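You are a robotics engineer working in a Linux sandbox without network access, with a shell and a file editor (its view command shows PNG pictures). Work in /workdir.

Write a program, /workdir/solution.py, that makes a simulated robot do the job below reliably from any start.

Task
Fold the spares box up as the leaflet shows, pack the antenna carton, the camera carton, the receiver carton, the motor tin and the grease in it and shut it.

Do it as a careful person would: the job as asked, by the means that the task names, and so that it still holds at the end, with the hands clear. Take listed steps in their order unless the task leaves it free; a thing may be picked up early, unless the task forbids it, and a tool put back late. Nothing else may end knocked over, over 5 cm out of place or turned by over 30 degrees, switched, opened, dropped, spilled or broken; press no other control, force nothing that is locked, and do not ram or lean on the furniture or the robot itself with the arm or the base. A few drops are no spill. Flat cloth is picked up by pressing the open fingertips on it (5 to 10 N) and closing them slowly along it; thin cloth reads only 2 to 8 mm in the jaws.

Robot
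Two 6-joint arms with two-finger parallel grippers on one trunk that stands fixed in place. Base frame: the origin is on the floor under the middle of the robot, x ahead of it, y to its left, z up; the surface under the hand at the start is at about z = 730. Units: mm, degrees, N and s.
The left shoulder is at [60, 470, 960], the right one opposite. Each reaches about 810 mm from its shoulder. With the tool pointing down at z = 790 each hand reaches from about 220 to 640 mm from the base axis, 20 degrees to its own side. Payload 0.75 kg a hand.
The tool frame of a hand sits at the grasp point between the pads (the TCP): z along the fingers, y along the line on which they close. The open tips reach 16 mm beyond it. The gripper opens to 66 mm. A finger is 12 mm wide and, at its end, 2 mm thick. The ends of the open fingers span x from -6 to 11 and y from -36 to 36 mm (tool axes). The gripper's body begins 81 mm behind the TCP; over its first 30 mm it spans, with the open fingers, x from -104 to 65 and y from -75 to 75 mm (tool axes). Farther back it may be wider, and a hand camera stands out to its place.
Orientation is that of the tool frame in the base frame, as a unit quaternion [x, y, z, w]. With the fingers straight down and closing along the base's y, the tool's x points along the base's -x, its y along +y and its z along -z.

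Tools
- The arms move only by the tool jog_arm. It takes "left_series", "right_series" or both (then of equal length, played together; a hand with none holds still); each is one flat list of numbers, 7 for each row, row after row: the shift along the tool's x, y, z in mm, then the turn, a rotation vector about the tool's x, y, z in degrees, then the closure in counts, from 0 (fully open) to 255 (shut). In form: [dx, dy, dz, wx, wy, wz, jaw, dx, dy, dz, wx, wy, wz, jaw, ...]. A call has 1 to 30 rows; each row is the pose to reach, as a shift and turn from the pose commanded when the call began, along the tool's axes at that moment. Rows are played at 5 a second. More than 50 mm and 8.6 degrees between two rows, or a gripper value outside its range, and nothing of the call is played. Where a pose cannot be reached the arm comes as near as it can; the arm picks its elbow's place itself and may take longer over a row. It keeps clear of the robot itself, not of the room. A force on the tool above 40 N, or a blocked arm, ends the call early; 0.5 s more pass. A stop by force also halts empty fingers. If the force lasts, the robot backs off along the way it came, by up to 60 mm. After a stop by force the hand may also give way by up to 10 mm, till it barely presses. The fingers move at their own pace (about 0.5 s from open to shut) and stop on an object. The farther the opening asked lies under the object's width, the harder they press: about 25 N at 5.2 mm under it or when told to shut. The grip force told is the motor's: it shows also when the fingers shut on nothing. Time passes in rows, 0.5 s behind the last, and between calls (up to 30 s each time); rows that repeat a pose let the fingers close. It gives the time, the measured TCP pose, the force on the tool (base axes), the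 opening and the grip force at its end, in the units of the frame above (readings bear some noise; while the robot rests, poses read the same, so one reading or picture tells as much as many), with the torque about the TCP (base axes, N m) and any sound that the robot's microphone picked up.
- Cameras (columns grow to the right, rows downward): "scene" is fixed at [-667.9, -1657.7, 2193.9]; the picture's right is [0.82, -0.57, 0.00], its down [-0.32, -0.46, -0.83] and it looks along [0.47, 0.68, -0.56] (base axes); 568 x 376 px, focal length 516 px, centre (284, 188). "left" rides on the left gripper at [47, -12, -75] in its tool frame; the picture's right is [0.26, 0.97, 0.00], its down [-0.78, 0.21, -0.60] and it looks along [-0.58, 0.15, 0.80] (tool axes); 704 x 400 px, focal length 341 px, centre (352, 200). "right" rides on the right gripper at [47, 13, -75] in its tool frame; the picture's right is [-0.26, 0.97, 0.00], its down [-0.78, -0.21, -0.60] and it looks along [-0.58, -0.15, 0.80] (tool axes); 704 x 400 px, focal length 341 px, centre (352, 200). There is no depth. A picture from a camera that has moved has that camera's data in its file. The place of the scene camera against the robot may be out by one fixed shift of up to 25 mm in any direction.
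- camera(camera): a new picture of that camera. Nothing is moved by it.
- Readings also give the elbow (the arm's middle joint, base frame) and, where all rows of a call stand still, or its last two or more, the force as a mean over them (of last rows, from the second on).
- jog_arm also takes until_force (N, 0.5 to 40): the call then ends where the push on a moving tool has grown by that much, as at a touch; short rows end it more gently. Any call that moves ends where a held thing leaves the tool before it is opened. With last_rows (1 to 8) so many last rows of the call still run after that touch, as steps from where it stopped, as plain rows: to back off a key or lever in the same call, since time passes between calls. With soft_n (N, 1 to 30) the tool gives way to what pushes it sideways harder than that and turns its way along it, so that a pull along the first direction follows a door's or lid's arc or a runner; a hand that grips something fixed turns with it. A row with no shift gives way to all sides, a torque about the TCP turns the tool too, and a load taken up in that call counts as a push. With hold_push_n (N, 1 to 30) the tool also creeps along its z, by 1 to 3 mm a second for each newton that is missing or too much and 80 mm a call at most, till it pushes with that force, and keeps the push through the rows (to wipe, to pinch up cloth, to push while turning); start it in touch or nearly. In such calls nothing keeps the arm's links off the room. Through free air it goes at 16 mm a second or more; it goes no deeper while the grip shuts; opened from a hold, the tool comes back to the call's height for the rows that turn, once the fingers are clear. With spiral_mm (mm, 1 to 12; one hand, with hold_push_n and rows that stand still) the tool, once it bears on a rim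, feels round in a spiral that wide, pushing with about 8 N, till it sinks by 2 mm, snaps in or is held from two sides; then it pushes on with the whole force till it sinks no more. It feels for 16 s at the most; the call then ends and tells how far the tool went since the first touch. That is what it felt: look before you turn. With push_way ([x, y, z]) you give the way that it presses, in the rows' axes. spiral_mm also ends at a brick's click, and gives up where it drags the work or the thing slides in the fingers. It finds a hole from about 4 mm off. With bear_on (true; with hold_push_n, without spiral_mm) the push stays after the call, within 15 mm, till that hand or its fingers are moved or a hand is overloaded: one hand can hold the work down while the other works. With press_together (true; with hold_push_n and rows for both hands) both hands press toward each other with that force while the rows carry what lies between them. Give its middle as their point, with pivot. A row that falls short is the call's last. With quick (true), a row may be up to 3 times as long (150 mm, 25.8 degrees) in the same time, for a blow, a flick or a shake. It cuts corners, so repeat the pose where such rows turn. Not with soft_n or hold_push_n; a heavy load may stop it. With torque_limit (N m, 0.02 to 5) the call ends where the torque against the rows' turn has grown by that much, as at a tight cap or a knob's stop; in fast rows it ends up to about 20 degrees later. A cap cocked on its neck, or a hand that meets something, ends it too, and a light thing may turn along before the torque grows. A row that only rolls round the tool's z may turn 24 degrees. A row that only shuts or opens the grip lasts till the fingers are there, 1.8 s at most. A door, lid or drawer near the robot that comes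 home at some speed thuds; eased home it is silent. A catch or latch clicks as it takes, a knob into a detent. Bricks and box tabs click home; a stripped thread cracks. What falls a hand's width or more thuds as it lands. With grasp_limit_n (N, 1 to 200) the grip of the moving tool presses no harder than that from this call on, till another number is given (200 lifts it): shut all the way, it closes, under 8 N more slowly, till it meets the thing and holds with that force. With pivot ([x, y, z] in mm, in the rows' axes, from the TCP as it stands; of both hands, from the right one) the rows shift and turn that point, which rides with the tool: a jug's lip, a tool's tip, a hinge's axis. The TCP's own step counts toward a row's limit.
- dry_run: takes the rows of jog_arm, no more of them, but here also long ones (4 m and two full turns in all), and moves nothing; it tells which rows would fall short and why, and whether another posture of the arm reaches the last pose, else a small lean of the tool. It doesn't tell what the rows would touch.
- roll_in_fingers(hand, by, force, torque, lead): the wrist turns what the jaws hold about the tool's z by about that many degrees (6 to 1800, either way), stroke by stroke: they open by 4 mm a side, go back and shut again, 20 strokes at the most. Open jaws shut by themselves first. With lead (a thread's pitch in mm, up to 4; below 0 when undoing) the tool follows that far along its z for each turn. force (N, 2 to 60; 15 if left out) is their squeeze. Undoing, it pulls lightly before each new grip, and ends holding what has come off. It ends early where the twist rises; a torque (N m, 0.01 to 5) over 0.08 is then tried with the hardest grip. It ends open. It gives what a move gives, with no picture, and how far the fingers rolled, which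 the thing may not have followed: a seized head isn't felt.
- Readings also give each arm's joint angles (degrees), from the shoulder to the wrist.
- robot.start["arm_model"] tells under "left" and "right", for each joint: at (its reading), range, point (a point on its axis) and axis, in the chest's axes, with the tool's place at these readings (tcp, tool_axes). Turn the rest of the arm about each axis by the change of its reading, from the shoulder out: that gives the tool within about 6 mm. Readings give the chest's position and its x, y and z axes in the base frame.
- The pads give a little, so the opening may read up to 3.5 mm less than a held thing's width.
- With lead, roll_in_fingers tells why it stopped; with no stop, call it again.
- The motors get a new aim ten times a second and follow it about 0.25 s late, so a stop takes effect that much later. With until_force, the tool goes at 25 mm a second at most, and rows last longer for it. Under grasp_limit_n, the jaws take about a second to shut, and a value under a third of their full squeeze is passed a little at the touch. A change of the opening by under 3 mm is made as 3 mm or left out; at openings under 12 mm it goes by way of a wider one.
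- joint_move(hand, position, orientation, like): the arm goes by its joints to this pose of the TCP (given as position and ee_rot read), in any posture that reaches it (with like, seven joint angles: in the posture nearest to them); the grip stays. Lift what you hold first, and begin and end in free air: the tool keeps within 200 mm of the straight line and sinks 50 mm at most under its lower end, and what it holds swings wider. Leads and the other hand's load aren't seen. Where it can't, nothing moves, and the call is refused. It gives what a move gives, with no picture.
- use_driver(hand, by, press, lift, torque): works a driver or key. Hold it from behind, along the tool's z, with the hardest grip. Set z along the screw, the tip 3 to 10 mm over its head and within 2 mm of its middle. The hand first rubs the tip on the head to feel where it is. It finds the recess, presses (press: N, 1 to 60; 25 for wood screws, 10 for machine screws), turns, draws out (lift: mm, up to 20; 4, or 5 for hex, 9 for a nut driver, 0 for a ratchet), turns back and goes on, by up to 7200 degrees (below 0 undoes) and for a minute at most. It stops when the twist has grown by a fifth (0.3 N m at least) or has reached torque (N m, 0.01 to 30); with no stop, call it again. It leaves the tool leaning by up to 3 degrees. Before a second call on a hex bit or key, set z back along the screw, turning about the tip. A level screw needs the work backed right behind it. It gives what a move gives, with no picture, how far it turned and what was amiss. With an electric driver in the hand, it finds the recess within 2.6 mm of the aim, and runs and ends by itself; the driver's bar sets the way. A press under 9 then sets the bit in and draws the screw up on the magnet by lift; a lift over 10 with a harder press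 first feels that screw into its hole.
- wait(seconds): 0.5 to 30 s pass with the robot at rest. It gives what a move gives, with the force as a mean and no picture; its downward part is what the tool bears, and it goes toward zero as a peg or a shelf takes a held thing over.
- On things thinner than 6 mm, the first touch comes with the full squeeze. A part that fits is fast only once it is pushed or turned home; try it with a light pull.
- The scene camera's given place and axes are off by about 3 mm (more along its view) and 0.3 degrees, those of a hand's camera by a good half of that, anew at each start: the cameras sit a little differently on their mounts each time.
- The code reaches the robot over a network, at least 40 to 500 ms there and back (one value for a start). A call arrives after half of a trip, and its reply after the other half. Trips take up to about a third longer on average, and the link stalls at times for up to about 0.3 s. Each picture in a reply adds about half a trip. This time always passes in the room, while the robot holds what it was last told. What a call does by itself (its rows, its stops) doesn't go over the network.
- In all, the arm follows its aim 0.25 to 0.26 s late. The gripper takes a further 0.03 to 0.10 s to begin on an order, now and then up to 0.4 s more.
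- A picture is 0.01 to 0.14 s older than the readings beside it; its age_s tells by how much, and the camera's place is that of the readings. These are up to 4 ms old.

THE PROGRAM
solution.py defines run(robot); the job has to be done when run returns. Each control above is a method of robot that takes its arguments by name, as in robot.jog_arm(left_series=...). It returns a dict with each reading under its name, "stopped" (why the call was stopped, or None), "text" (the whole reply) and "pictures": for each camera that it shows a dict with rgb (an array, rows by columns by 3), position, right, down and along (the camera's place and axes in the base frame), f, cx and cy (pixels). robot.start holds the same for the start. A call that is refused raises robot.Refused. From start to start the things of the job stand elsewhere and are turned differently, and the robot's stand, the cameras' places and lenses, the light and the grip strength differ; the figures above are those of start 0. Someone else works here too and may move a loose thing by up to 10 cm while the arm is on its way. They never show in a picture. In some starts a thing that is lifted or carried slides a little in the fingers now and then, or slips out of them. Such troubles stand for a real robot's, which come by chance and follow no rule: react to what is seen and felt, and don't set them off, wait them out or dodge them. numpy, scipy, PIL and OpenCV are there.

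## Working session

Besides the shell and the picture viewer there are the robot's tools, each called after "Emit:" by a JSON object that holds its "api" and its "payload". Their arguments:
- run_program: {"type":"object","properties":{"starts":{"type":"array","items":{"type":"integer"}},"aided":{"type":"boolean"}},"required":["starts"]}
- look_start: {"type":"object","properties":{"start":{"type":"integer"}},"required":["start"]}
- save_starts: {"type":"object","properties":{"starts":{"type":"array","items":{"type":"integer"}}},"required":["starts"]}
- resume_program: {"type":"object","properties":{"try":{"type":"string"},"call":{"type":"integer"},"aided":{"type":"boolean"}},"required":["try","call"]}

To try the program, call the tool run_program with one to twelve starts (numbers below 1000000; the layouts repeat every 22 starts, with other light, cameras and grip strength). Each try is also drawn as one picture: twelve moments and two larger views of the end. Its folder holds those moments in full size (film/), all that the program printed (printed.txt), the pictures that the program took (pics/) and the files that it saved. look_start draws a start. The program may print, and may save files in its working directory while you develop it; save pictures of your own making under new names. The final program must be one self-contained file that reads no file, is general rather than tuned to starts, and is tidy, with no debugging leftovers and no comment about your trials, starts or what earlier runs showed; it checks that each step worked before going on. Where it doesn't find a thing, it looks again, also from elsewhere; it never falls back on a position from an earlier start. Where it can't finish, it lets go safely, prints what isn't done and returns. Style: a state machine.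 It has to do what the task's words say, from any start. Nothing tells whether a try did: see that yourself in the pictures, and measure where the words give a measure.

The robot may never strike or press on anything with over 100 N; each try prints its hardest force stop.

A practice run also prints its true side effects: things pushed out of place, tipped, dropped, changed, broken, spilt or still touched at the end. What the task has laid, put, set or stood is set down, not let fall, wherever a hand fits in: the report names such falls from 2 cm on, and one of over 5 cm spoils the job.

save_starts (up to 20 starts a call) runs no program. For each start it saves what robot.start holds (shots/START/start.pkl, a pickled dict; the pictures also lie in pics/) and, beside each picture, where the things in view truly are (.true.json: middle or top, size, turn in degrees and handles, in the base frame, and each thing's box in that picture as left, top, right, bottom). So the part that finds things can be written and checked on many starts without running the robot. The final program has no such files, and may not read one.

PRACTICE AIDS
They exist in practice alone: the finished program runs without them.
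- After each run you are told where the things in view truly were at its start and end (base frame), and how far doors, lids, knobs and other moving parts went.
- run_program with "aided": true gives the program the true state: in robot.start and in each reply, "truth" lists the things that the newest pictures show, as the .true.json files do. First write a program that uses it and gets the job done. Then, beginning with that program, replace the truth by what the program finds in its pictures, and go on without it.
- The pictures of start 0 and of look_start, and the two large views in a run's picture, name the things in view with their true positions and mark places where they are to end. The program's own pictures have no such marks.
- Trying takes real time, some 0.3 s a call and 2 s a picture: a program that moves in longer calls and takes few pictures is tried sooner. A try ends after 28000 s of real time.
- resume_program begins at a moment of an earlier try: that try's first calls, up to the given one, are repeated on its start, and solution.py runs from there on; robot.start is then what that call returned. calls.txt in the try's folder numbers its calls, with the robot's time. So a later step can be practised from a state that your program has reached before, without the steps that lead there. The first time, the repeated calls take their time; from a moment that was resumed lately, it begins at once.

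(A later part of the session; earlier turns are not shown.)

View /workdir/dev/scenes0.png

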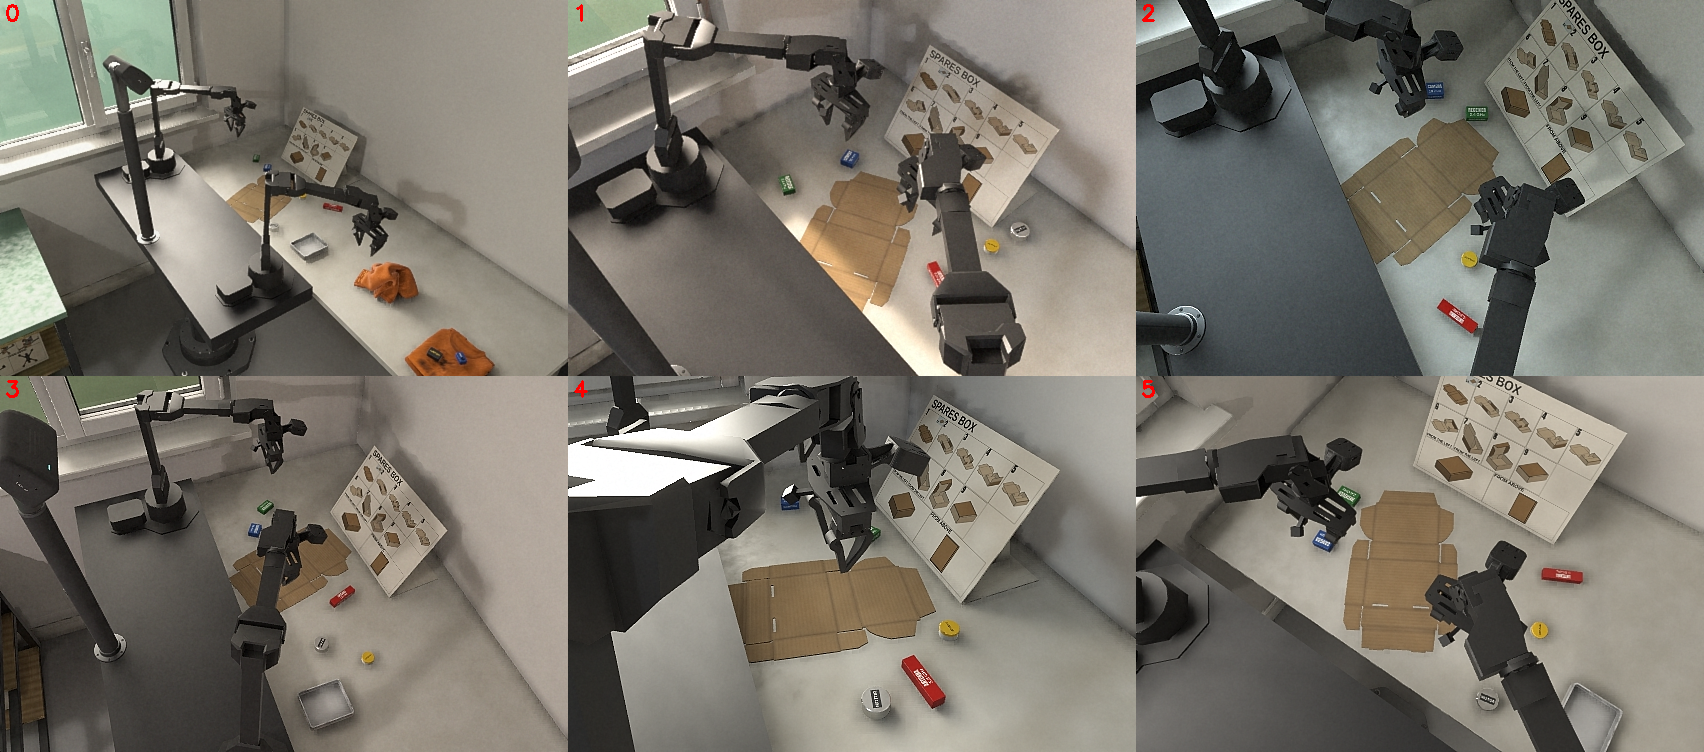

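View /workdir/dev/scenes1.png

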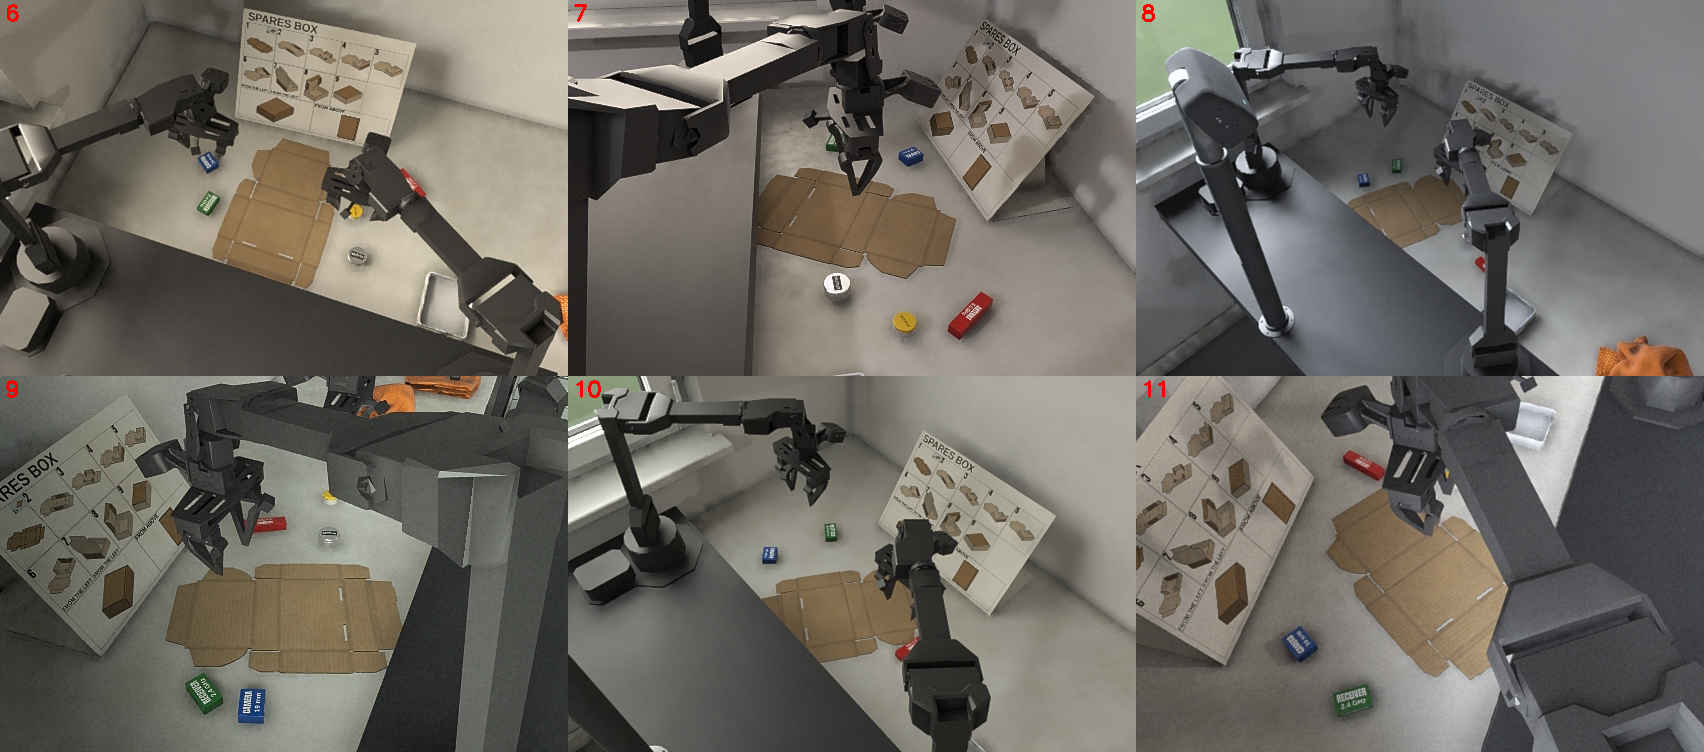

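View /workdir/dev/scenes2.png

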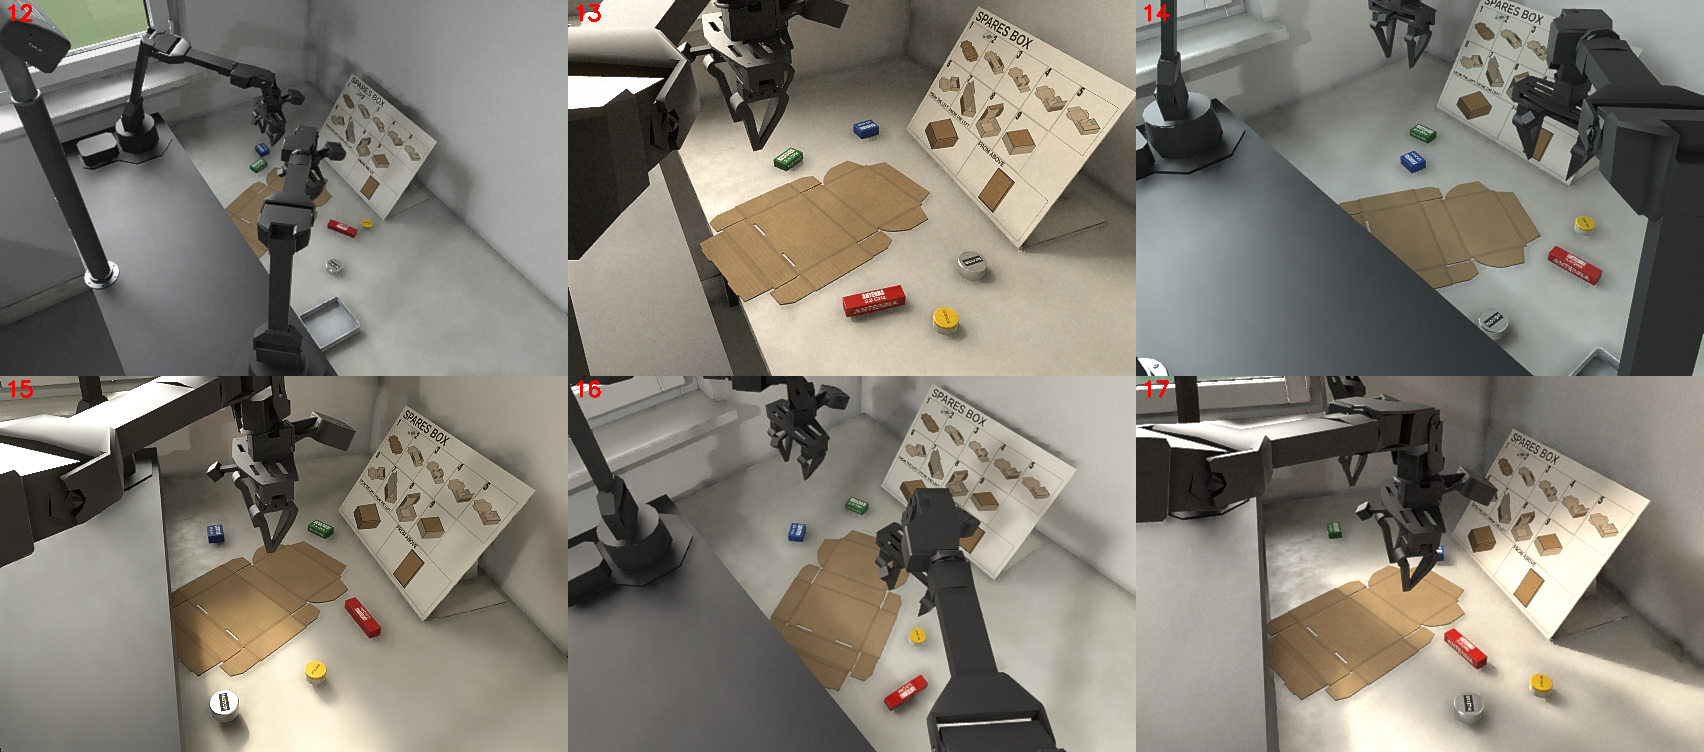

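View /workdir/dev/scenes3.png

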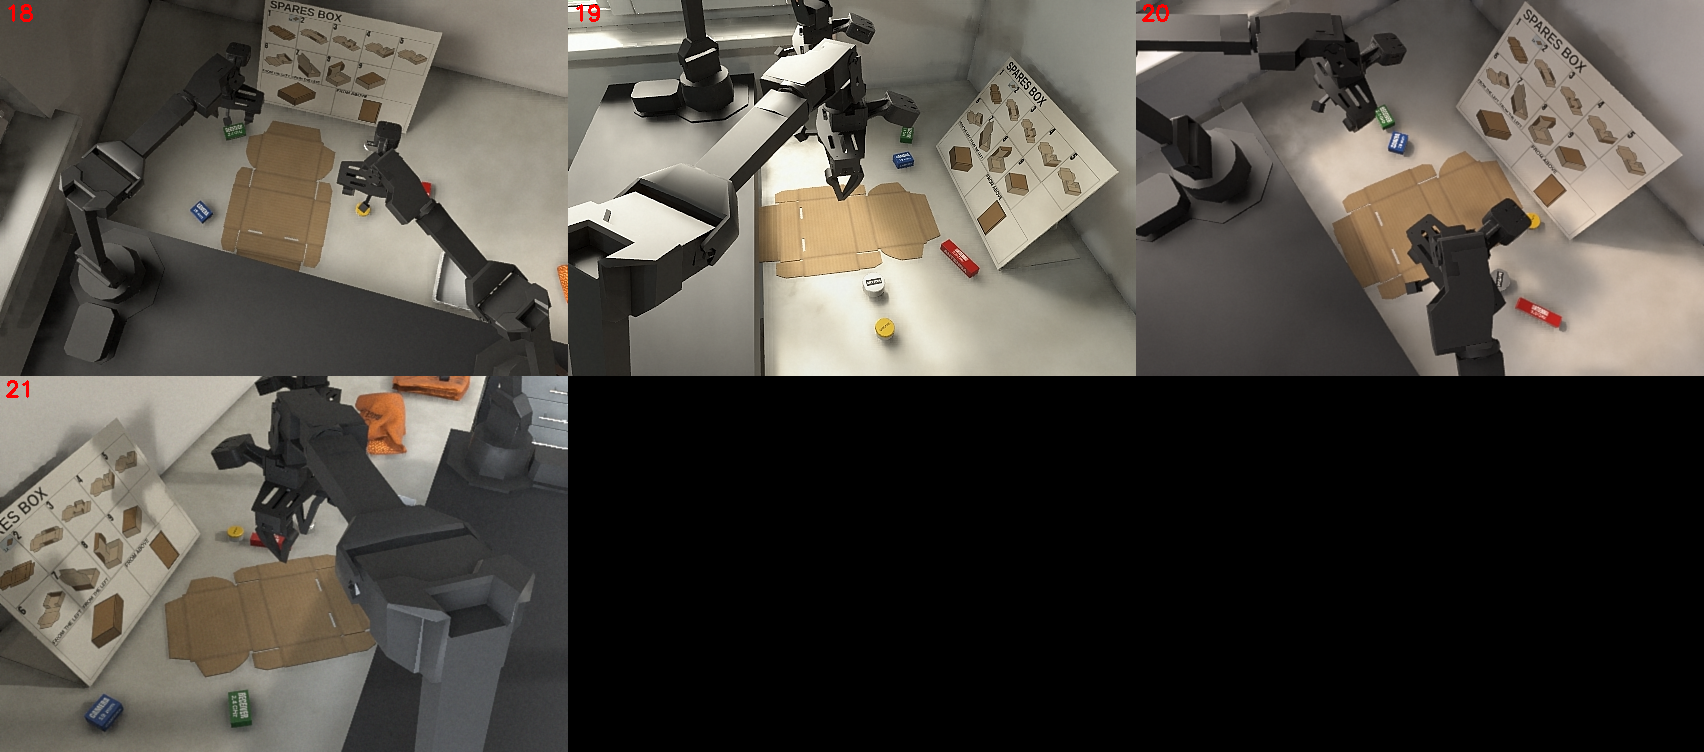

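```bash
cd /workdir; cat > solution.py <<'E'
import numpy as np, os, sys, pickle
from scipy.spatial.transform import Rotation as Rot
def run(robot):
    print(os.getcwd(), os.listdir('.'), sys.version, os.path.exists('/workdir/dev'))
    print([m for m in dir(robot) if not m.startswith('_')])
    s=robot.start
    print(s.keys())
    print(s.get('truth'))
    cmd={h:(np.array(s[h+'_position']),Rot.from_quat(s[h+'_ee_rot'])) for h in ('left','right')}
    def go(h,p,R,jaw=0,**kw):
        p0,R0=cmd[h]
        d=R0.inv().apply(np.array(p)-p0); w=(R0.inv()*R).as_rotvec(degrees=True)
        n=int(max(1,np.ceil(np.linalg.norm(d)/30),np.ceil(np.linalg.norm(w)/7)))
        rows=[]
        for i in range(1,n+1): rows+=list(d*i/n)+list(w*i/n)+[jaw]
        r=robot.jog_arm(**{h+'_series':[float(x) for x in rows]},**kw)
        cmd[h]=(np.array(p,float),R)
        print(r['text'], list(r.keys()), list(r.get('pictures',{}).keys()))
        return r
    D=Rot.from_quat([0,1,0,0])
    go('left',[480,160,960],Rot.from_euler('y',-15,degrees=True)*D)
    r=robot.camera(camera='left'); print(r['text'],r.keys())
    go('left',[560,160,960],Rot.from_euler('y',-15,degrees=True)*D)
    r=robot.camera(camera='left')
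    go('left',[560,40,960],Rot.from_euler('y',-15,degrees=True)*D)
    r=robot.camera(camera='left')
    go('left',[330,100,900],Rot.from_euler('y',25,degrees=True)*D)
    r=robot.camera(camera='left')
    r=robot.camera(camera='scene')
E
```

```text
(no output)
```

Emit:
{"api": "run_program", "payload": {"starts": [0], "aided": true}}

```text
start 0: the program ran to its end; ended at 7 s after 9 calls; force stops 0; side effects: none; picture: runs/003_start0/film.png
truly, at the start (base frame, mm): spares box middle [375.0, 87.0, 731.0], turned -68.0 degrees; antenna carton middle [629.0, -168.0, 740.0], turned -55.0 degrees; spares box inside top [377.0, 87.0, 733.0], turned -68.0 degrees; camera carton middle [567.0, 302.0, 740.0], turned 47.0 degrees; receiver carton middle [573.0, 422.0, 739.0], turned 50.0 degrees; motor tin middle [317.0, -136.0, 741.0], turned 135.0 degrees; grease middle [564.0, -16.0, 740.0], turned 156.0 degrees; spares box left back ear middle [413.0, 219.0, 731.0], turned to 0.0 degrees (shut 90.0, open 0.0); spares box left side middle [335.0, 188.0, 731.0], turned to 0.0 degrees (shut 90.0, open 0.0); spares box left lid wing middle [494.0, 239.0, 731.0], turned to 0.0 degrees (shut 90.0, open 0.0); spares box left front ear middle [255.0, 156.0, 731.0], turned to -0.0 degrees (shut 90.0, open 0.0); spares box back wall middle [454.0, 118.0, 731.0], turned to -0.0 degrees (shut 90.0, open 0.0); spares box lid middle [527.0, 147.0, 731.0], turned to -0.0 degrees (shut 90.0, open 0.0); spares box front wall middle [297.0, 56.0, 731.0], turned to -0.0 degrees (shut 90.0, open 0.0); spares box lid flap middle [597.0, 174.0, 731.0], turned to 0.0 degrees (shut 90.0, open 0.0); spares box wall top middle [273.0, 46.0, 731.0], turned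 to -0.0 degrees (shut 90.0, open 0.0)
truly, at the end (base frame, mm): spares box middle [375.0, 87.0, 731.0], turned -68.0 degrees; antenna carton middle [629.0, -168.0, 740.0], turned -55.0 degrees; spares box inside top [377.0, 87.0, 733.0], turned -68.0 degrees; camera carton middle [567.0, 302.0, 740.0], turned 47.0 degrees; motor tin middle [317.0, -136.0, 741.0], turned 135.0 degrees; grease middle [564.0, -16.0, 740.0], turned 156.0 degrees; spares box left side middle [335.0, 188.0, 731.0], turned to 0.0 degrees (shut 90.0, open 0.0); spares box left front ear middle [255.0, 156.0, 731.0], turned to -0.0 degrees (shut 90.0, open 0.0); spares box left back ear middle [413.0, 219.0, 731.0], turned to 0.0 degrees (shut 90.0, open 0.0); spares box front wall middle [297.0, 56.0, 731.0], turned to -0.0 degrees (shut 90.0, open 0.0); spares box back wall middle [454.0, 118.0, 731.0], turned to -0.0 degrees (shut 90.0, open 0.0); spares box wall top middle [273.0, 46.0, 731.0], turned to -0.0 degrees (shut 90.0, open 0.0); spares box inner wall middle [249.0, 37.0, 731.0], turned to -0.0 degrees (shut 90.0, open 0.0); spares box left lid wing middle [494.0, 239.0, 731.0], turned to 0.0 degrees (shut 90.0, open 0.0); spares box lid middle [527.0, 147.0, 731.0], turned to -0.0 degrees (shut 90.0, open 0.0); spares box right side middle [415.0, -15.0, 731.0], turned to 0.0 degrees (shut 90.0, open 0.0)
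truly, parts that move: spares box left back ear turns from 90 (shut) to 0 (open) degrees: 0 at the start, 0 to 0 on the way, 0 at the end; spares box left side turns from 90 (shut) to 0 (open) degrees: 0 at the start, 0 to 0 on the way, 0 at the end; spares box left lid wing turns from 90 (shut) to 0 (open) degrees: 0 at the start, 0 to 0 on the way, 0 at the end; spares box left front ear turns from 90 (shut) to 0 (open) degrees: -0 at the start, -0 to -0 on the way, -0 at the end; spares box back wall turns from 90 (shut) to 0 (open) degrees: -0 at the start, -0 to -0 on the way, -0 at the end; spares box lid turns from 90 (shut) to 0 (open) degrees: -0 at the start, -0 to -0 on the way, -0 at the end; spares box front wall turns from 90 (shut) to 0 (open) degrees: -0 at the start, -0 to -0 on the way, -0 at the end; spares box lid flap turns from 90 (shut) to 0 (open) degrees: 0 at the start, 0 to 0 on the way, 0 at the end
]
left_ee_rot: [0.002, 0.992, 0.002, 0.129]
left_wrist_force: [-5.9, 3.9, -0.1]
left_moment: [-0.11, -0.07, -0.07]
left_finger_gap: 66.0
left_grasp_force: 0.0
left_joint angles: [38.5, 58.5, 0.0, 14.9, -9.3, 95.0, 36.4]
left_elbow: [283.9, 291.1, 1065.9]
left hand out of reach, approached as far as the arm can: row 2 (row 2: the arm is stretched; short by 15.0 mm and 0.0 degrees)
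right_position: [363.0, -666.5, 978.0]
right_ee_rot: [0.001, 1.0, 0.007, -0.011]
right_wrist_force: [-0.2, 0.2, 0.1]
right_moment: [0.0, -0.03, 0.01]
right_finger_gap: 66.0
right_grasp_force: 0.0
right_joint angles: [-32.9, 3.4, 0.0, 101.7, 0.0, 76.5, -32.8]
right_elbow: [124.9, -512.3, 1256.1]
left joints allow a turn about the tool's z of: [210.0, -140.0]
chest position: [0.2, -0.1, 959.9]
chest axes: [[1.0, 0.0, 0.0], [0.0, 1.0, 0.0], [0.0, 0.0, 1.0]] ['stopped', 'text', 't', 'left_position', 'left_ee_rot', 'left_wrist_force', 'left_moment', 'left_finger_gap', 'left_grasp_force', 'left_joint angles', 'left_elbow', 'left hand out of reach, approached as far as the arm can', 'right_position', 'right_ee_rot', 'right_wrist_force', 'right_moment', 'right_finger_gap', 'right_grasp_force', 'right_joint angles', 'right_elbow', "left joints allow a turn about the tool's z of", 'chest position', 'chest axes', 'truth', 'pictures'] []
t: 6.8
left_position: [333.6, 176.3, 894.2]
left_ee_rot: [-0.005, 0.976, 0.009, -0.218]
left_wrist_force: [7.7, -5.9, -1.4]
left_moment: [0.14, 0.11, -0.04]
left_finger_gap: 66.0
left_grasp_force: 0.1
left_joint angles: [39.6, 27.6, 0.0, 86.6, 15.2, 86.4, 36.4]
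left_elbow: [208.2, 348.0, 1198.0]
right_position: [363.0, -666.5, 978.0]
right_ee_rot: [0.001, 1.0, 0.007, -0.011]
right_wrist_force: [0.1, -0.3, 0.5]
right_moment: [0.01, -0.03, 0.0]
right_finger_gap: 66.0
right_grasp_force: 0.1
right_joint angles: [-32.9, 3.4, 0.0, 101.7, 0.0, 76.5, -32.8]
right_elbow: [124.9, -512.3, 1256.1]
left joints allow a turn about the tool's z of: [210.0, -140.0]
chest position: [0.2, -0.1, 959.9]
chest axes: [[1.0, 0.0, 0.0], [0.0, 1.0, 0.0], [0.0, 0.0, 1.0]] ['stopped', 'text', 't', 'left_position', 'left_ee_rot', 'left_wrist_force', 'left_moment', 'left_finger_gap', 'left_grasp_force', 'left_joint angles', 'left_elbow', 'right_position', 'right_ee_rot', 'right_wrist_force', 'right_moment', 'right_finger_gap', 'right_grasp_force', 'right_joint angles', 'right_elbow', "left joints allow a turn about the tool's z of", 'chest position', 'chest axes', 'truth', 'pictures'] []
```

```bash
cd /workdir; ls -R runs/003_start0; cat runs/003_start0/calls.txt | cut -c1-300; head -c 7000 runs/003_start0/printed.txt
```

```text
runs/003_start0:
calls.txt
film
film.png
pics
printed.txt
solution.py

runs/003_start0/film:
00_0s.png
01_0s.png
02_7s.png
03_7s.png
04_7s.png
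05_7s.png
06_7s.png
07_7s.png
08_7s.png
09_7s.png
10_7s.png
11_7s.png

runs/003_start0/pics:
000_left.json
000_left.png
000_right.json
000_right.png
000_scene.json
000_scene.png
002_left.json
002_left.png
004_left.json
004_left.png
006_left.json
006_left.png
009_left.json
009_left.png
010_scene.json
010_scene.png
1 1.9 s jog_arm
2 1.9 s camera
3 3.1 s jog_arm
4 3.2 s camera
5 4.2 s jog_arm
6 4.2 s camera
7 6.8 s jog_arm
8 6.8 s camera
9 6.9 s camera
/workdir/runs/003_start0 ['.link', 'solution.py', 'printed.txt', 'pics'] 3.13.15 (main, Aug  5 2026, 12:25:43) [GCC 15.3.0] True
['Refused', 'start']
dict_keys(['stopped', 'text', 't', 'left_position', 'left_ee_rot', 'left_wrist_force', 'left_moment', 'left_finger_gap', 'left_grasp_force', 'left_joint angles', 'left_elbow', 'right_position', 'right_ee_rot', 'right_wrist_force', 'right_moment', 'right_finger_gap', 'right_grasp_force', 'right_joint angles', 'right_elbow', 'chest position', 'chest axes', 'truth', 'pictures', 'arm_model'])
[{'name': 'spares box', 'centre': [375.0, 87.0, 731.0], 'size': [173.0, 123.0, 3.0], 'yaw': -68.0, 'tilt': 0, 'foot_top_z': [730.0, 733.0]}, {'name': 'antenna carton', 'centre': [629.0, -168.0, 740.0], 'size': [92.0, 24.0, 20.0], 'yaw': -55.0, 'tilt': 0, 'foot_top_z': [730.0, 750.0]}, {'name': 'spares box inside', 'top': [377.0, 87.0, 733.0], 'size': [146.0, 86.0], 'yaw': -68.0}, {'name': 'camera carton', 'centre': [567.0, 302.0, 740.0], 'size': [46.0, 38.0, 21.0], 'yaw': 47.0, 'tilt': 0, 'foot_top_z': [730.0, 751.0]}, {'name': 'receiver carton', 'centre': [573.0, 422.0, 739.0], 'size': [56.0, 34.0, 18.0], 'yaw': 50.0, 'tilt': 0, 'foot_top_z': [730.0, 748.0]}, {'name': 'motor tin', 'centre': [317.0, -136.0, 741.0], 'size': [46.0, 46.0, 22.0], 'yaw': 135.0, 'tilt': 0, 'foot_top_z': [730.0, 752.0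]}, {'name': 'grease', 'centre': [564.0, -16.0, 740.0], 'size': [36.0, 36.0, 20.0], 'yaw': 156.0, 'tilt': 0, 'foot_top_z': [730.0, 750.0]}, {'name': 'spares box left back ear', 'centre': [413.0, 219.0, 731.0], 'handles': [[434.0, 217.0, 731.0]], 'moves': 'turns', 'axis': [0.37, -0.93, 0.0], 'pivot': [389.0, 210.0, 731.0], 'now': 0.0, 'shut_open': [90.0, 0.0]}, {'name': 'spares box left side', 'centre': [335.0, 188.0, 731.0], 'moves': 'turns', 'axis': [0.93, 0.37, 0.0], 'pivot': [344.0, 167.0, 731.0], 'now': 0.0, 'shut_open': [90.0, 0.0]}, {'name': 'spares box left lid wing', 'centre': [494.0, 239.0, 731.0], 'handles': [[499.0, 255.0, 731.0]], 'moves': 'turns', 'axis': [0.93, 0.37, 0.0], 'pivot': [497.0, 223.0, 731.0], 'now': 0.0, 'shut_open': [90.0, 0.0]}, {'name': 'spares box left front ear', 'centre': [255.0, 156.0, 731.0], 'handles': [[237.0, 140.0, 731.0]], 'moves': 'turns', 'axis': [-0.37, 0.93, 0.0], 'pivot': [281.0, 167.0, 731.0], 'now': -0.0, 'shut_open': [90.0, 0.0]}, {'name': 'spares box back wall', 'centre': [454.0, 118.0, 731.0], 'moves': 'turns', 'axis': [0.37, -0.93, 0.0], 'pivot': [433.0, 109.0, 731.0], 'now': -0.0, 'shut_open': [90.0, 0.0]}, {'name': 'spares box lid', 'centre': [527.0, 147.0, 731.0], 'moves': 'turns', 'axis': [0.37, -0.93, 0.0], 'pivot': [475.0, 126.0, 731.0], 'now': -0.0, 'shut_open': [90.0, 0.0]}, {'name': 'spares box front wall', 'centre': [297.0, 56.0, 731.0], 'moves': 'turns', 'axis': [-0.37, 0.93, 0.0], 'pivot': [318.0, 64.0, 731.0], 'now': -0.0, 'shut_open': [90.0, 0.0]}, {'name': 'spares box lid flap', 'centre': [597.0, 174.0, 731.0], 'handles': [[607.0, 178.0, 731.0]], 'moves': 'turns', 'axis': [0.37, -0.93, 0.0], 'pivot': [580.0, 167.0, 731.0], 'now': 0.0, 'shut_open': [90.0, 0.0]}, {'name': 'spares box wall top', 'centre': [273.0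, 46.0, 731.0], 'moves': 'turns', 'axis': [-0.37, 0.93, 0.0], 'pivot': [276.0, 48.0, 731.0], 'now': -0.0, 'shut_open': [90.0, 0.0]}]
t: 1.9
left_position: [478.2, 163.6, 958.4]
left_ee_rot: [-0.001, 0.992, 0.004, 0.127]
left_wrist_force: [-7.1, 5.9, -1.1]
left_moment: [0.06, 0.15, 0.01]
left_finger_gap: 66.0
left_grasp_force: 0.0
left_joint angles: [39.9, 25.9, 0.0, 74.2, -10.3, 69.3, 42.7]
left_elbow: [200.8, 352.2, 1204.1]
right_position: [363.0, -666.5, 977.9]
right_ee_rot: [0.001, 1.0, 0.008, -0.011]
right_wrist_force: [-0.5, -0.8, -0.7]
right_moment: [-0.01, -0.05, 0.01]
right_finger_gap: 66.0
right_grasp_force: 0.1
right_joint angles: [-32.9, 3.4, 0.0, 101.7, 0.0, 76.5, -32.8]
right_elbow: [124.9, -512.3, 1256.1]
left joints allow a turn about the tool's z of: [210.0, -130.0]
chest position: [0.2, -0.1, 959.9]
chest axes: [[1.0, 0.0, 0.0], [0.0, 1.0, 0.0], [0.0, 0.0, 1.0]] ['stopped', 'text', 't', 'left_position', 'left_ee_rot', 'left_wrist_force', 'left_moment', 'left_finger_gap', 'left_grasp_force', 'left_joint angles', 'left_elbow', 'right_position', 'right_ee_rot', 'right_wrist_force', 'right_moment', 'right_finger_gap', 'right_grasp_force', 'right_joint angles', 'right_elbow', "left joints allow a turn about the tool's z of", 'chest position', 'chest axes', 'truth', 'pictures'] []
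taken dict_keys(['stopped', 'text', 'taken', 'truth', 'pictures'])
t: 3.1
left_position: [559.4, 162.0, 958.7]
left_ee_rot: [-0.003, 0.992, 0.003, 0.13]
left_wrist_force: [-12.7, 8.1, -2.8]
left_moment: [-0.06, -0.1, 0.03]
left_finger_gap: 66.0
left_grasp_force: 0.2
left_joint angles: [34.6, 41.9, 0.0, 46.6, -8.8, 79.6, 35.6]
left_elbow: [261.0, 331.1, 1143.9]
right_position: [363.0, -666.5, 977.9]
right_ee_rot: [0.001, 1.0, 0.007, -0.011]
right_wrist_force: [-0.3, -0.1, -0.4]
right_moment: [-0.01, 0.0, -0.01]
right_finger_gap: 66.0
right_grasp_force: 0.0
right_joint angles: [-32.9, 3.4, 0.0, 101.7, 0.0, 76.5, -32.8]
right_elbow: [124.9, -512.3, 1256.1]
left joints allow a turn about the tool's z of: [210.0, -140.0]
chest position: [0.2, -0.1, 959.9]
chest axes: [[1.0, 0.0, 0.0], [0.0, 1.0, 0.0], [0.0, 0.0, 1.0]] ['stopped', 'text', 't', 'left_position', 'left_ee_rot', 'left_wrist_force', 'left_moment', 'left_finger_gap', 'left_grasp_force', 'left_joint angles', 'left_elbow', 'right_position', 'right_ee_rot', 'right_wrist_force', 'right_moment', 'right_finger_gap', 'right_grasp_force', 'right_joint angles', 'right_elbow', "left joints allow a turn about the tool's z of", 'chest position', 'chest axes', 'truth', 'pictures'] []
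t: 4.2
left_position: [560.3, 112.9, 958.5]
left_ee_rot: [0.002, 0.992, 0.002, 0.129]
left_wrist_force: [-5.9, 3.9, -0.1]
left_moment: [-0.11, -0.07, -0.07]
left_finger_gap: 66.0
left_grasp_force: 0.0
left_joint angles: [38.5, 58.5, 0.0, 14.9, -9.3, 95.0, 36.4]
left_elbow: [283.9, 291.1, 1065.9]
left hand out of reach, approached as far as the arm can: row 2 (row 2: the arm is stretched; short by 15.0 mm and 0.0 degrees)
right_position: [363.0, -666.5, 978.0]
right_ee_rot: [0.001, 1.0, 0.007, -0.011]
right_wrist_force: [-0.2, 0.2, 0.1]
right_moment: [0.0, -0.03, 0.01]
right_finger_gap: 66.0
right_grasp_force: 0.0
right_joint angles: [-32.9, 3.4, 0.0, 101.7, 0.0, 76.5, -32.8]
right_elbow: [124.9, -512.3, 1256.1]
left joints allow a turn about the tool's z of: [210.0, -140.0]
chest position: [0.2, -0.1, 959.9]
chest axes: [[1.0, 0.0, 0.0], [0.0, 1.0, 0.0], [0.0, 0.0, 1.0]] ['stopped', 'text', 't', 'left_position', 'left_ee_rot', 'left_wrist_force', 'left_moment', 'left_finger_gap', 'left_grasp_force', 'left_joint angles', 'left_elbow', 'left hand out of reach, approached as far as the arm can', 'right_position', 'right_ee_rot', 'right_wrist_force', 'right_moment', 'right_finger_gap', 'right_grasp_force', 'right_joint angles', 'right_elbow', "left joints allow a turn about 
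```

View /workdir/runs/003_start0/film.png

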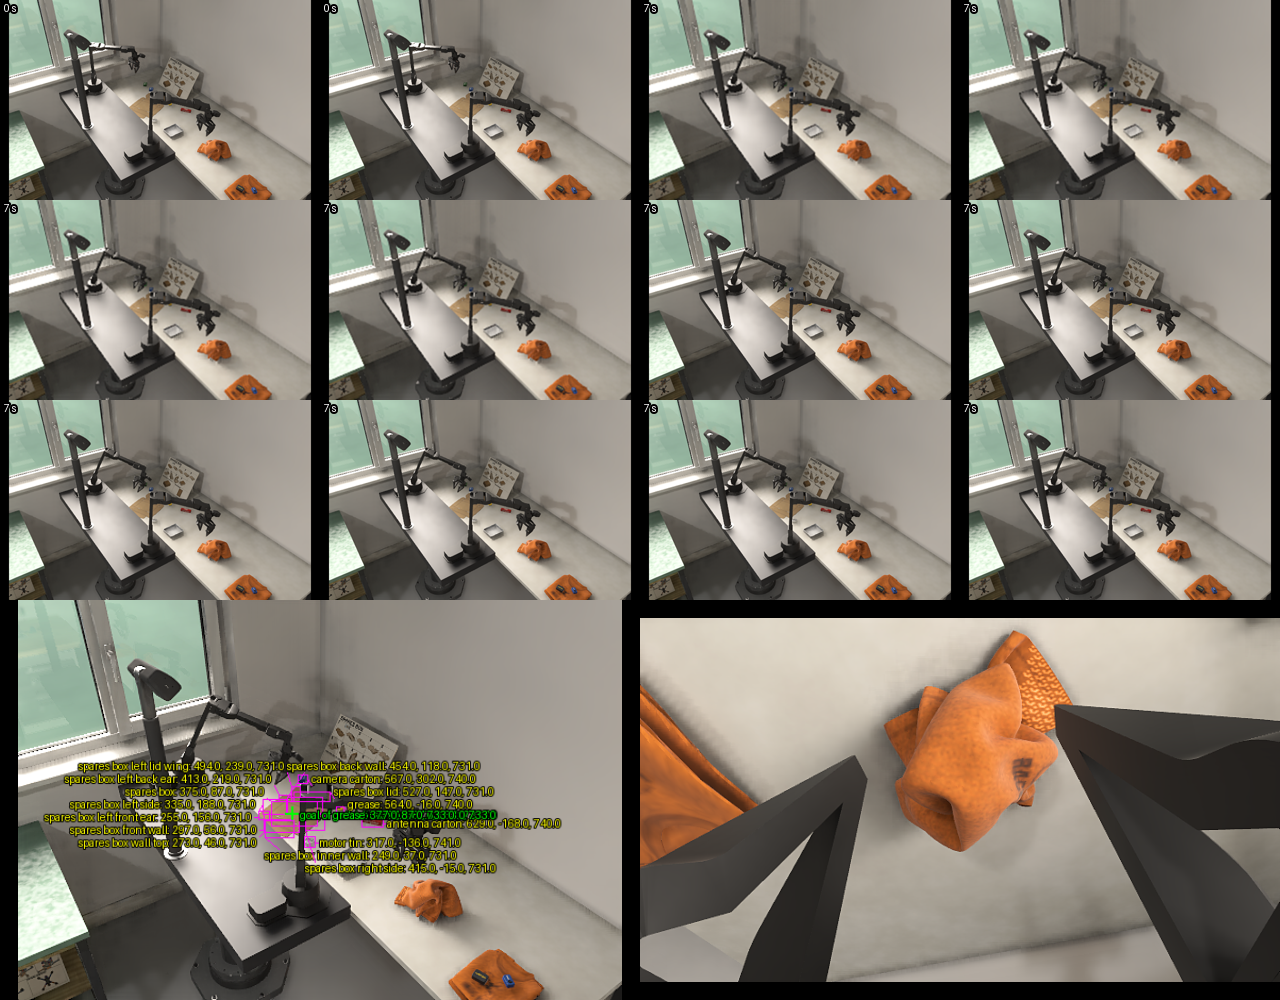

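```bash
cd /workdir; python3 -c "
import cv2,numpy as np
ims=[cv2.imread(f'runs/003_start0/pics/{n}_left.png')[::-1,::-1] for n in ['002','004','006','009']]
cv2.imwrite('dev/v.png',np.vstack([np.hstack(ims[:2]),np.hstack(ims[2:])]))
"
```

```text
(no output)
```

View /workdir/dev/v.png

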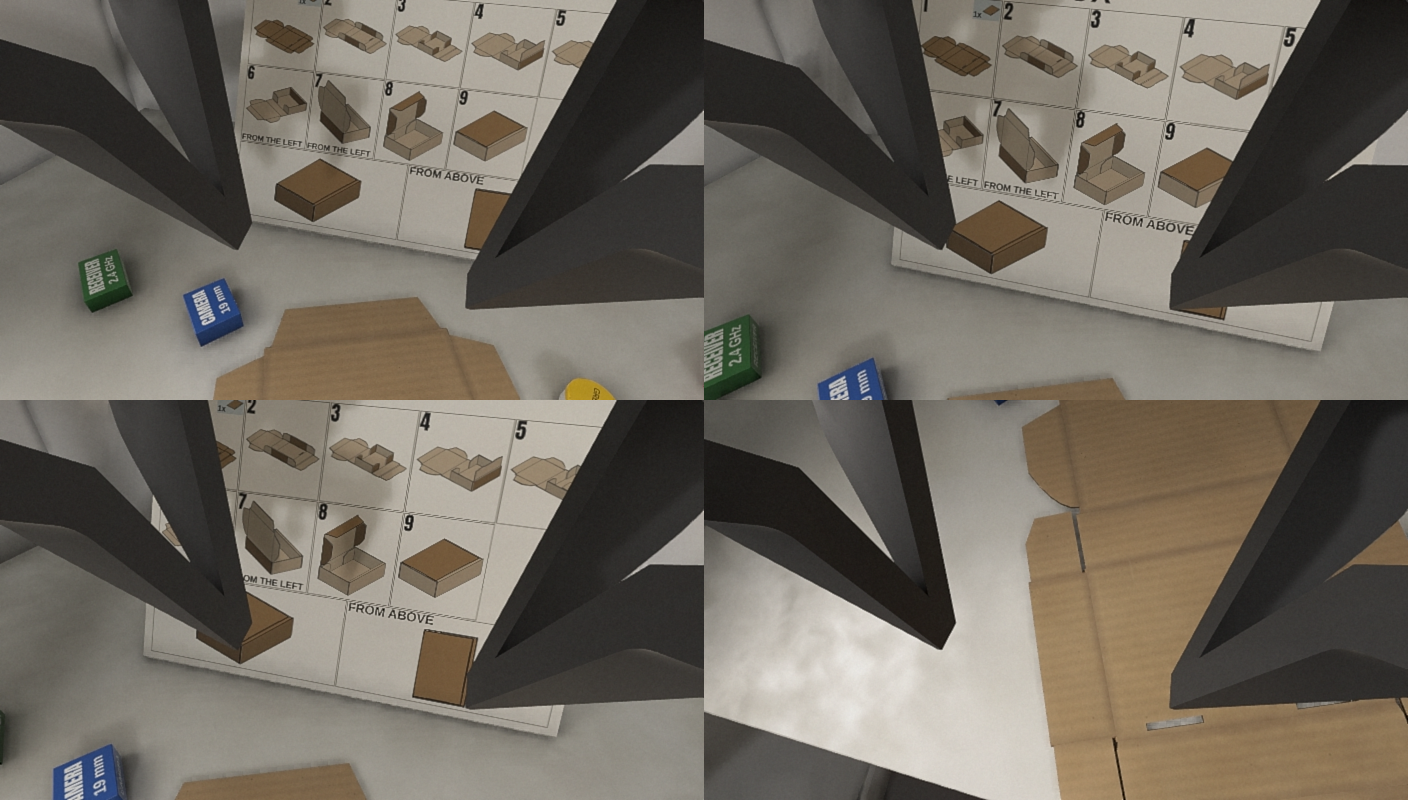

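```bash
cd /workdir; cat > dev/kin.py <<'E'
import numpy as np
from scipy.spatial.transform import Rotation as Rot
def T(p=(0,0,0),R=None):
    M=np.eye(4); M[:3,3]=p
    if R is not None: M[:3,:3]=R
    return M
def inv(M):
    return T(-M[:3,:3].T@M[:3,3],M[:3,:3].T)
def rv(v): return Rot.from_rotvec(np.asarray(v,float),degrees=True).as_matrix()
def Rx(a): return rv([a,0,0])
def Ry(a): return rv([0,a,0])
def Rz(a): return rv([0,0,a])
def logR(R): return Rot.from_matrix(R).as_rotvec(degrees=True)
def ap(M,P): return np.asarray(P,float)@M[:3,:3].T+M[:3,3]
def unit(v): v=np.asarray(v,float); return v/np.linalg.norm(v)
SH={'left':np.array([60,470,960.]),'right':np.array([60,-470,960.])}
UP=np.array([59.55,0,300.]); FA=300.; WR=199.7
def fk(h,q,frames=False):
    # q: 6 readings (waist, shoulder, elbow, roll, pitch, wrist roll)
    s=-1 if h=='left' else 1
    M1=T(SH[h],Rz(-q[0] if h=='left' else q[0]))
    M2=M1@T(R=Ry(q[1]))
    M3=M2@T(UP,Ry(q[2]-90))
    M4=M3@T([FA,0,0],Rx(s*q[3]))
    M5=M4@T(R=Ry(q[4]))
    M6=M5@T([WR,0,0],Rx(s*q[5]))
    M=M6@T(R=np.array([[0,0,1],[0,1,0],[-1,0,0.]]))
    return (M,[M1,M2,M3,M4,M5,M6]) if frames else M
if __name__=='__main__':
    np.set_printoptions(precision=3,suppress=True)
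    print(fk('left',[31.1,2.15,93.49,0.03,85.23,30.88]))
    print(fk('right',[-32.93,3.4,101.75,-0.03,76.48,-32.84]))
    print(fk('left',[39.6, 27.6, 86.6, 15.2, 86.4, 36.4]), Rot.from_quat([-0.005, 0.976, 0.009, -0.218]).as_matrix())
    print(fk('left',[34.6, 41.9, 46.6, -8.8, 79.6, 35.6]), Rot.from_quat([-0.003, 0.992, 0.003, 0.13]).as_matrix())
E
python3 dev/kin.py
```

```text
[[  -1.       0.004   -0.013  373.578]
 [   0.004    1.       0.007  280.716]
 [   0.013    0.007   -1.    1028.394]
 [   0.       0.       0.       1.   ]]
[[  -1.       0.002   -0.024  363.054]
 [   0.001    1.       0.015 -666.401]
 [   0.024    0.015   -1.     977.917]
 [   0.       0.       0.       1.   ]]
[[ -0.904  -0.005  -0.427 333.35 ]
 [ -0.012   1.      0.014 176.045]
 [  0.427   0.017  -0.904 894.723]
 [  0.      0.      0.      1.   ]] [[-0.905 -0.006 -0.426]
 [-0.014  1.     0.015]
 [ 0.425  0.02  -0.905]]
[[ -0.967  -0.006   0.255 559.165]
 [ -0.005   1.      0.007 162.155]
 [ -0.255   0.006  -0.967 958.28 ]
 [  0.      0.      0.      1.   ]] [[-0.966 -0.007  0.258]
 [-0.005  1.     0.007]
 [-0.258  0.005 -0.966]]
```

```bash
cd /workdir; cat >> dev/kin.py <<'E'
LIM=np.array([[-175,175],[-104,70],[2,178],[-175,175],[-105,126],[-175,175.]])
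TOOL=np.array([[0,0,1],[0,1,0],[-1,0,0.]])
L1=np.linalg.norm(UP); A1=np.degrees(np.arctan2(UP[0],UP[2]))
def ik(h,M,like=None):
    """returns q (6) or None"""
    s=-1 if h=='left' else 1
    w=M[:3,3]-WR*M[:3,2]-SH[h]
    yaw=np.degrees(np.arctan2(w[1],w[0])); r=np.hypot(w[0],w[1]); d=np.hypot(r,w[2])
    if d>L1+FA-0.01 or d<20: return None
    al=np.degrees(np.arccos((L1**2+d*d-FA*FA)/(2*L1*d)))
    be=np.degrees(np.arccos((L1**2+FA*FA-d*d)/(2*L1*FA)))
    q1=90-np.degrees(np.arctan2(w[2],r))-al-A1
    q2=180-be+A1
    Rw=(Rz(yaw)@Ry(q1+q2-90)).T@M[:3,:3]@TOOL.T
    a,b,c=Rot.from_matrix(Rw).as_euler('XYX',degrees=True)
    wrap=lambda x:(x+180)%360-180
    sols=[np.array([s*yaw,q1,q2,s*a,b,s*c]),np.array([s*yaw,q1,q2,s*wrap(a+180),-b,s*wrap(c+180)])]
    if like is None: return sols[0]
    return min(sols,key=lambda q:np.abs(q-like).sum())
def margin(q):
    return -99 if q is None else float(np.min(np.minimum(q-LIM[:,0],LIM[:,1]-q)))
E
cat > dev/lib.py <<'E'
import numpy as np, pickle, os, cv2
from kin import *
HANDS=('left','right')
DOWN=np.array([[-1,0,0],[0,1,0],[0,0,-1.]])
def meas(r,h): return T(r[h+'_position'],Rot.from_quat(r[h+'_ee_rot']).as_matrix())
def interp(A,B,t): return T(A[:3,3]*(1-t)+B[:3,3]*t,A[:3,:3]@rv(logR(A[:3,:3].T@B[:3,:3])*t))
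def fmt(v,n=1): return '['+' '.join(f'{x:.{n}f}' for x in np.ravel(v))+']'
SHORT={'left side':'LS','right side':'RS','left front ear':'LFE','right front ear':'RFE','left back ear':'LBE','right back ear':'RBE','front wall':'FW','wall top':'WT','inner wall':'IW','back wall':'BW','lid':'LID','lid flap':'FLAP','left lid wing':'LW','right lid wing':'RW'}
class Bot:
    def __init__(s,robot,resume=None):
        s.robot=robot; s.r=robot.start; s.n=0; s.log=[]; s.things={}; s.verbose=True; s.ext={}
        s.cmd={h:meas(s.r,h) for h in HANDS}; s.jaw={h:0 for h in HANDS}
        if resume:
            d,n=resume
            L=pickle.load(open(f'/workdir/runs/{d}/log.pkl','rb'))
            s.log=[e for e in L if e['n']<=n]; e=s.log[-1]
            s.cmd={h:e['cmd'][h].copy() for h in HANDS}; s.jaw=dict(e['jaw']); s.n=n; s.things=dict(e['things']); s.ext=pickle.loads(e['ext']); s.r=e['last']
        else:
            s._note('start',s.r,{})
    def _note(s,kind,r,kw):
        for t in r.get('truth',[]) or []: s.things[t['name']]=t
        if 'left_position' in r: s.r={k:v for k,v in r.items() if k!='pictures'}
        e=dict(n=s.n,kind=kind,r={k:v for k,v in r.items() if k!='pictures'},cmd={h:s.cmd[h].copy() for h in HANDS},jaw=dict(s.jaw),things=dict(s.things),last=s.r,ext=pickle.dumps(s.ext),pics={})
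        for c,p in (r.get('pictures') or {}).items():
            e['pics'][c]={k:v for k,v in p.items() if k!='rgb'}
            fn=os.path.abspath(f'im_{s.n:03d}_{c}.png'); cv2.imwrite(fn,p['rgb'][...,::-1]); e['pics'][c]['file']=fn
        s.log.append(e)
    def save(s):
        s.log[-1]['ext']=pickle.dumps(s.ext); s.log[-1]['cmd']={h:s.cmd[h].copy() for h in HANDS}
        pickle.dump(s.log,open('log.pkl','wb'))
    def call(s,kind,**kw):
        r=getattr(s.robot,kind)(**kw); s.n+=1
        return r
    def pose(s,h): return meas(s.r,h)
    def q(s,h): return np.array(s.r[h+'_joint angles'])[[0,1,3,4,5,6]]
    def say(s,hands,r,tag=''):
        if not s.verbose: return
        out=f'#{s.n} t={r.get("t")} {tag}'
        for h in hands:
            M=s.pose(h)
            out+=f' | {h[0].upper()} p={fmt(M[:3,3])} e={fmt(M[:3,3]-s.cmd[h][:3,3])} er={fmt(logR(M[:3,:3]@s.cmd[h][:3,:3].T))} F={fmt(r[h+"_wrist_force"])} gap={r[h+"_finger_gap"]}/{r[h+"_grasp_force"]}'
        known=('stopped','text','t','truth','pictures','chest position','chest axes')
        for k,v in r.items():
            if k in known or k.startswith('left_') or k.startswith('right_') or 'joints allow' in k: continue
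            out+=f' !!{k}: {v}'
        if r.get('stopped'): out+=f' STOPPED {r["stopped"]}'
        print(out)
    def rows(s,paths,tag='',**kw):
        """paths: hand -> list of (pose, jaw), one a row"""
        n=max(len(p) for p in paths.values())
        paths={h:list(p)+[p[-1]]*(n-len(p)) for h,p in paths.items()}
        for k in range(0,n,30):
            args={}
            for h,p in paths.items():
                I=inv(s.cmd[h]); flat=[]
                for M,j in p[k:k+30]:
                    D=I@M; flat+=[*D[:3,3],*logR(D[:3,:3]),j]
                args[h+'_series']=[round(float(x),3) for x in flat]
            r=s.call('jog_arm',**args,**kw)
            for h,p in paths.items(): s.cmd[h],s.jaw[h]=p[k:k+30][-1]
            bad=r.get('stopped') or any('out of reach' in x for x in r)
            s.r={k2:v for k2,v in r.items() if k2!='pictures'}
            s.say(paths,r,tag)
            if bad:
                for h in paths: s.cmd[h]=s.pose(h)
            s._note('jog',r,kw)
            if bad: return r
        return r
    def move(s,left=None,right=None,step=25,turn=6,hold=0,tag='',**kw):
        """each: pose, or list of poses / (pose,jaw); waypoints of both hands are paired"""
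        W={}
        for h,w in (('left',left),('right',right)):
            if w is None: continue
            if not isinstance(w,list): w=[w]
            j=s.jaw[h]; cur=s.cmd[h]; W[h]=[]
            for x in w:
                if isinstance(x,tuple):
                    j=x[1]; x=x[0]
                cur=cur if x is None else x
                W[h].append((cur,j))
        m=max(len(w) for w in W.values())
        for h in W: W[h]+=[W[h][-1]]*(m-len(W[h]))
        paths={h:[] for h in W}; cur={h:(s.cmd[h],s.jaw[h]) for h in W}
        for i in range(m):
            n=1
            for h in W:
                D=inv(cur[h][0])@W[h][i][0]
                n=max(n,int(np.ceil(np.linalg.norm(D[:3,3])/step-1e-6)),int(np.ceil(np.linalg.norm(logR(D[:3,:3]))/turn-1e-6)))
            for h in W:
                paths[h]+=[(interp(cur[h][0],W[h][i][0],(k+1)/n),cur[h][1]+(W[h][i][1]-cur[h][1])*(k+1)/n) for k in range(n)]
                cur[h]=W[h][i]
        for h in W: paths[h]+=[paths[h][-1]]*hold
        return s.rows(paths,tag=tag,**kw)
    def go(s,h,w,**kw): return s.move(**{h:w},**kw)
    def cam(s,c):
        r=s.call('camera',camera=c); s._note('cam',r,{})
        if s.verbose: print(f'#{s.n} cam {c}',s.angles(r.get('truth')))
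        return r['pictures'][c]
    def angles(s,truth=None):
        out=''
        for t in truth or []:
            n=t['name'][11:]
            if n in SHORT and abs(t['now'])>0.4: out+=f' {SHORT[n]}={t["now"]:.0f}'
            if t['name']=='spares box': out+=f' box={t["centre"]} yaw={t["yaw"]} tilt={t["tilt"]}'
        return out
    def box(s):
        t=s.things['spares box']
        return T([t['centre'][0],t['centre'][1],730],Rz(t['yaw']+90))
E
cat > solution.py <<'E'
import sys; sys.path.insert(0,'/workdir/dev')
from lib import *
def run(robot):
    b=Bot(robot)
    try:
        # leaflet close up
        R=Ry(-15)@DOWN
        b.move(left=T([590,230,960],Rz(-15)@R)); b.cam('left')
        b.move(left=T([600,170,950],Rz(-25)@Ry(-25)@DOWN)); b.cam('left')
        b.move(left=T([330,400,1000],DOWN),right=T([560,-170,950],Rz(25)@Ry(-25)@DOWN));
        b.move(right=T([590,-20,950],Rz(15)@Ry(-25)@DOWN)); b.cam('right')
        b.move(right=T([330,-400,1000],DOWN))
        for p,R in [([300,150,1000],Ry(25)@DOWN),([240,170,900],Ry(25)@DOWN),([400,170,900],Ry(20)@DOWN),([480,170,900],Ry(10)@DOWN),([300,200,900],Rz(-60)@Ry(10)@DOWN),([420,200,900],Rz(-60)@Ry(10)@DOWN)]:
            b.move(left=T(p,R)); b.cam('left')
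        b.move(left=T([330,400,1000],DOWN)); b.cam('scene')
    finally: b.save()
E
```

```text
(no output)
```

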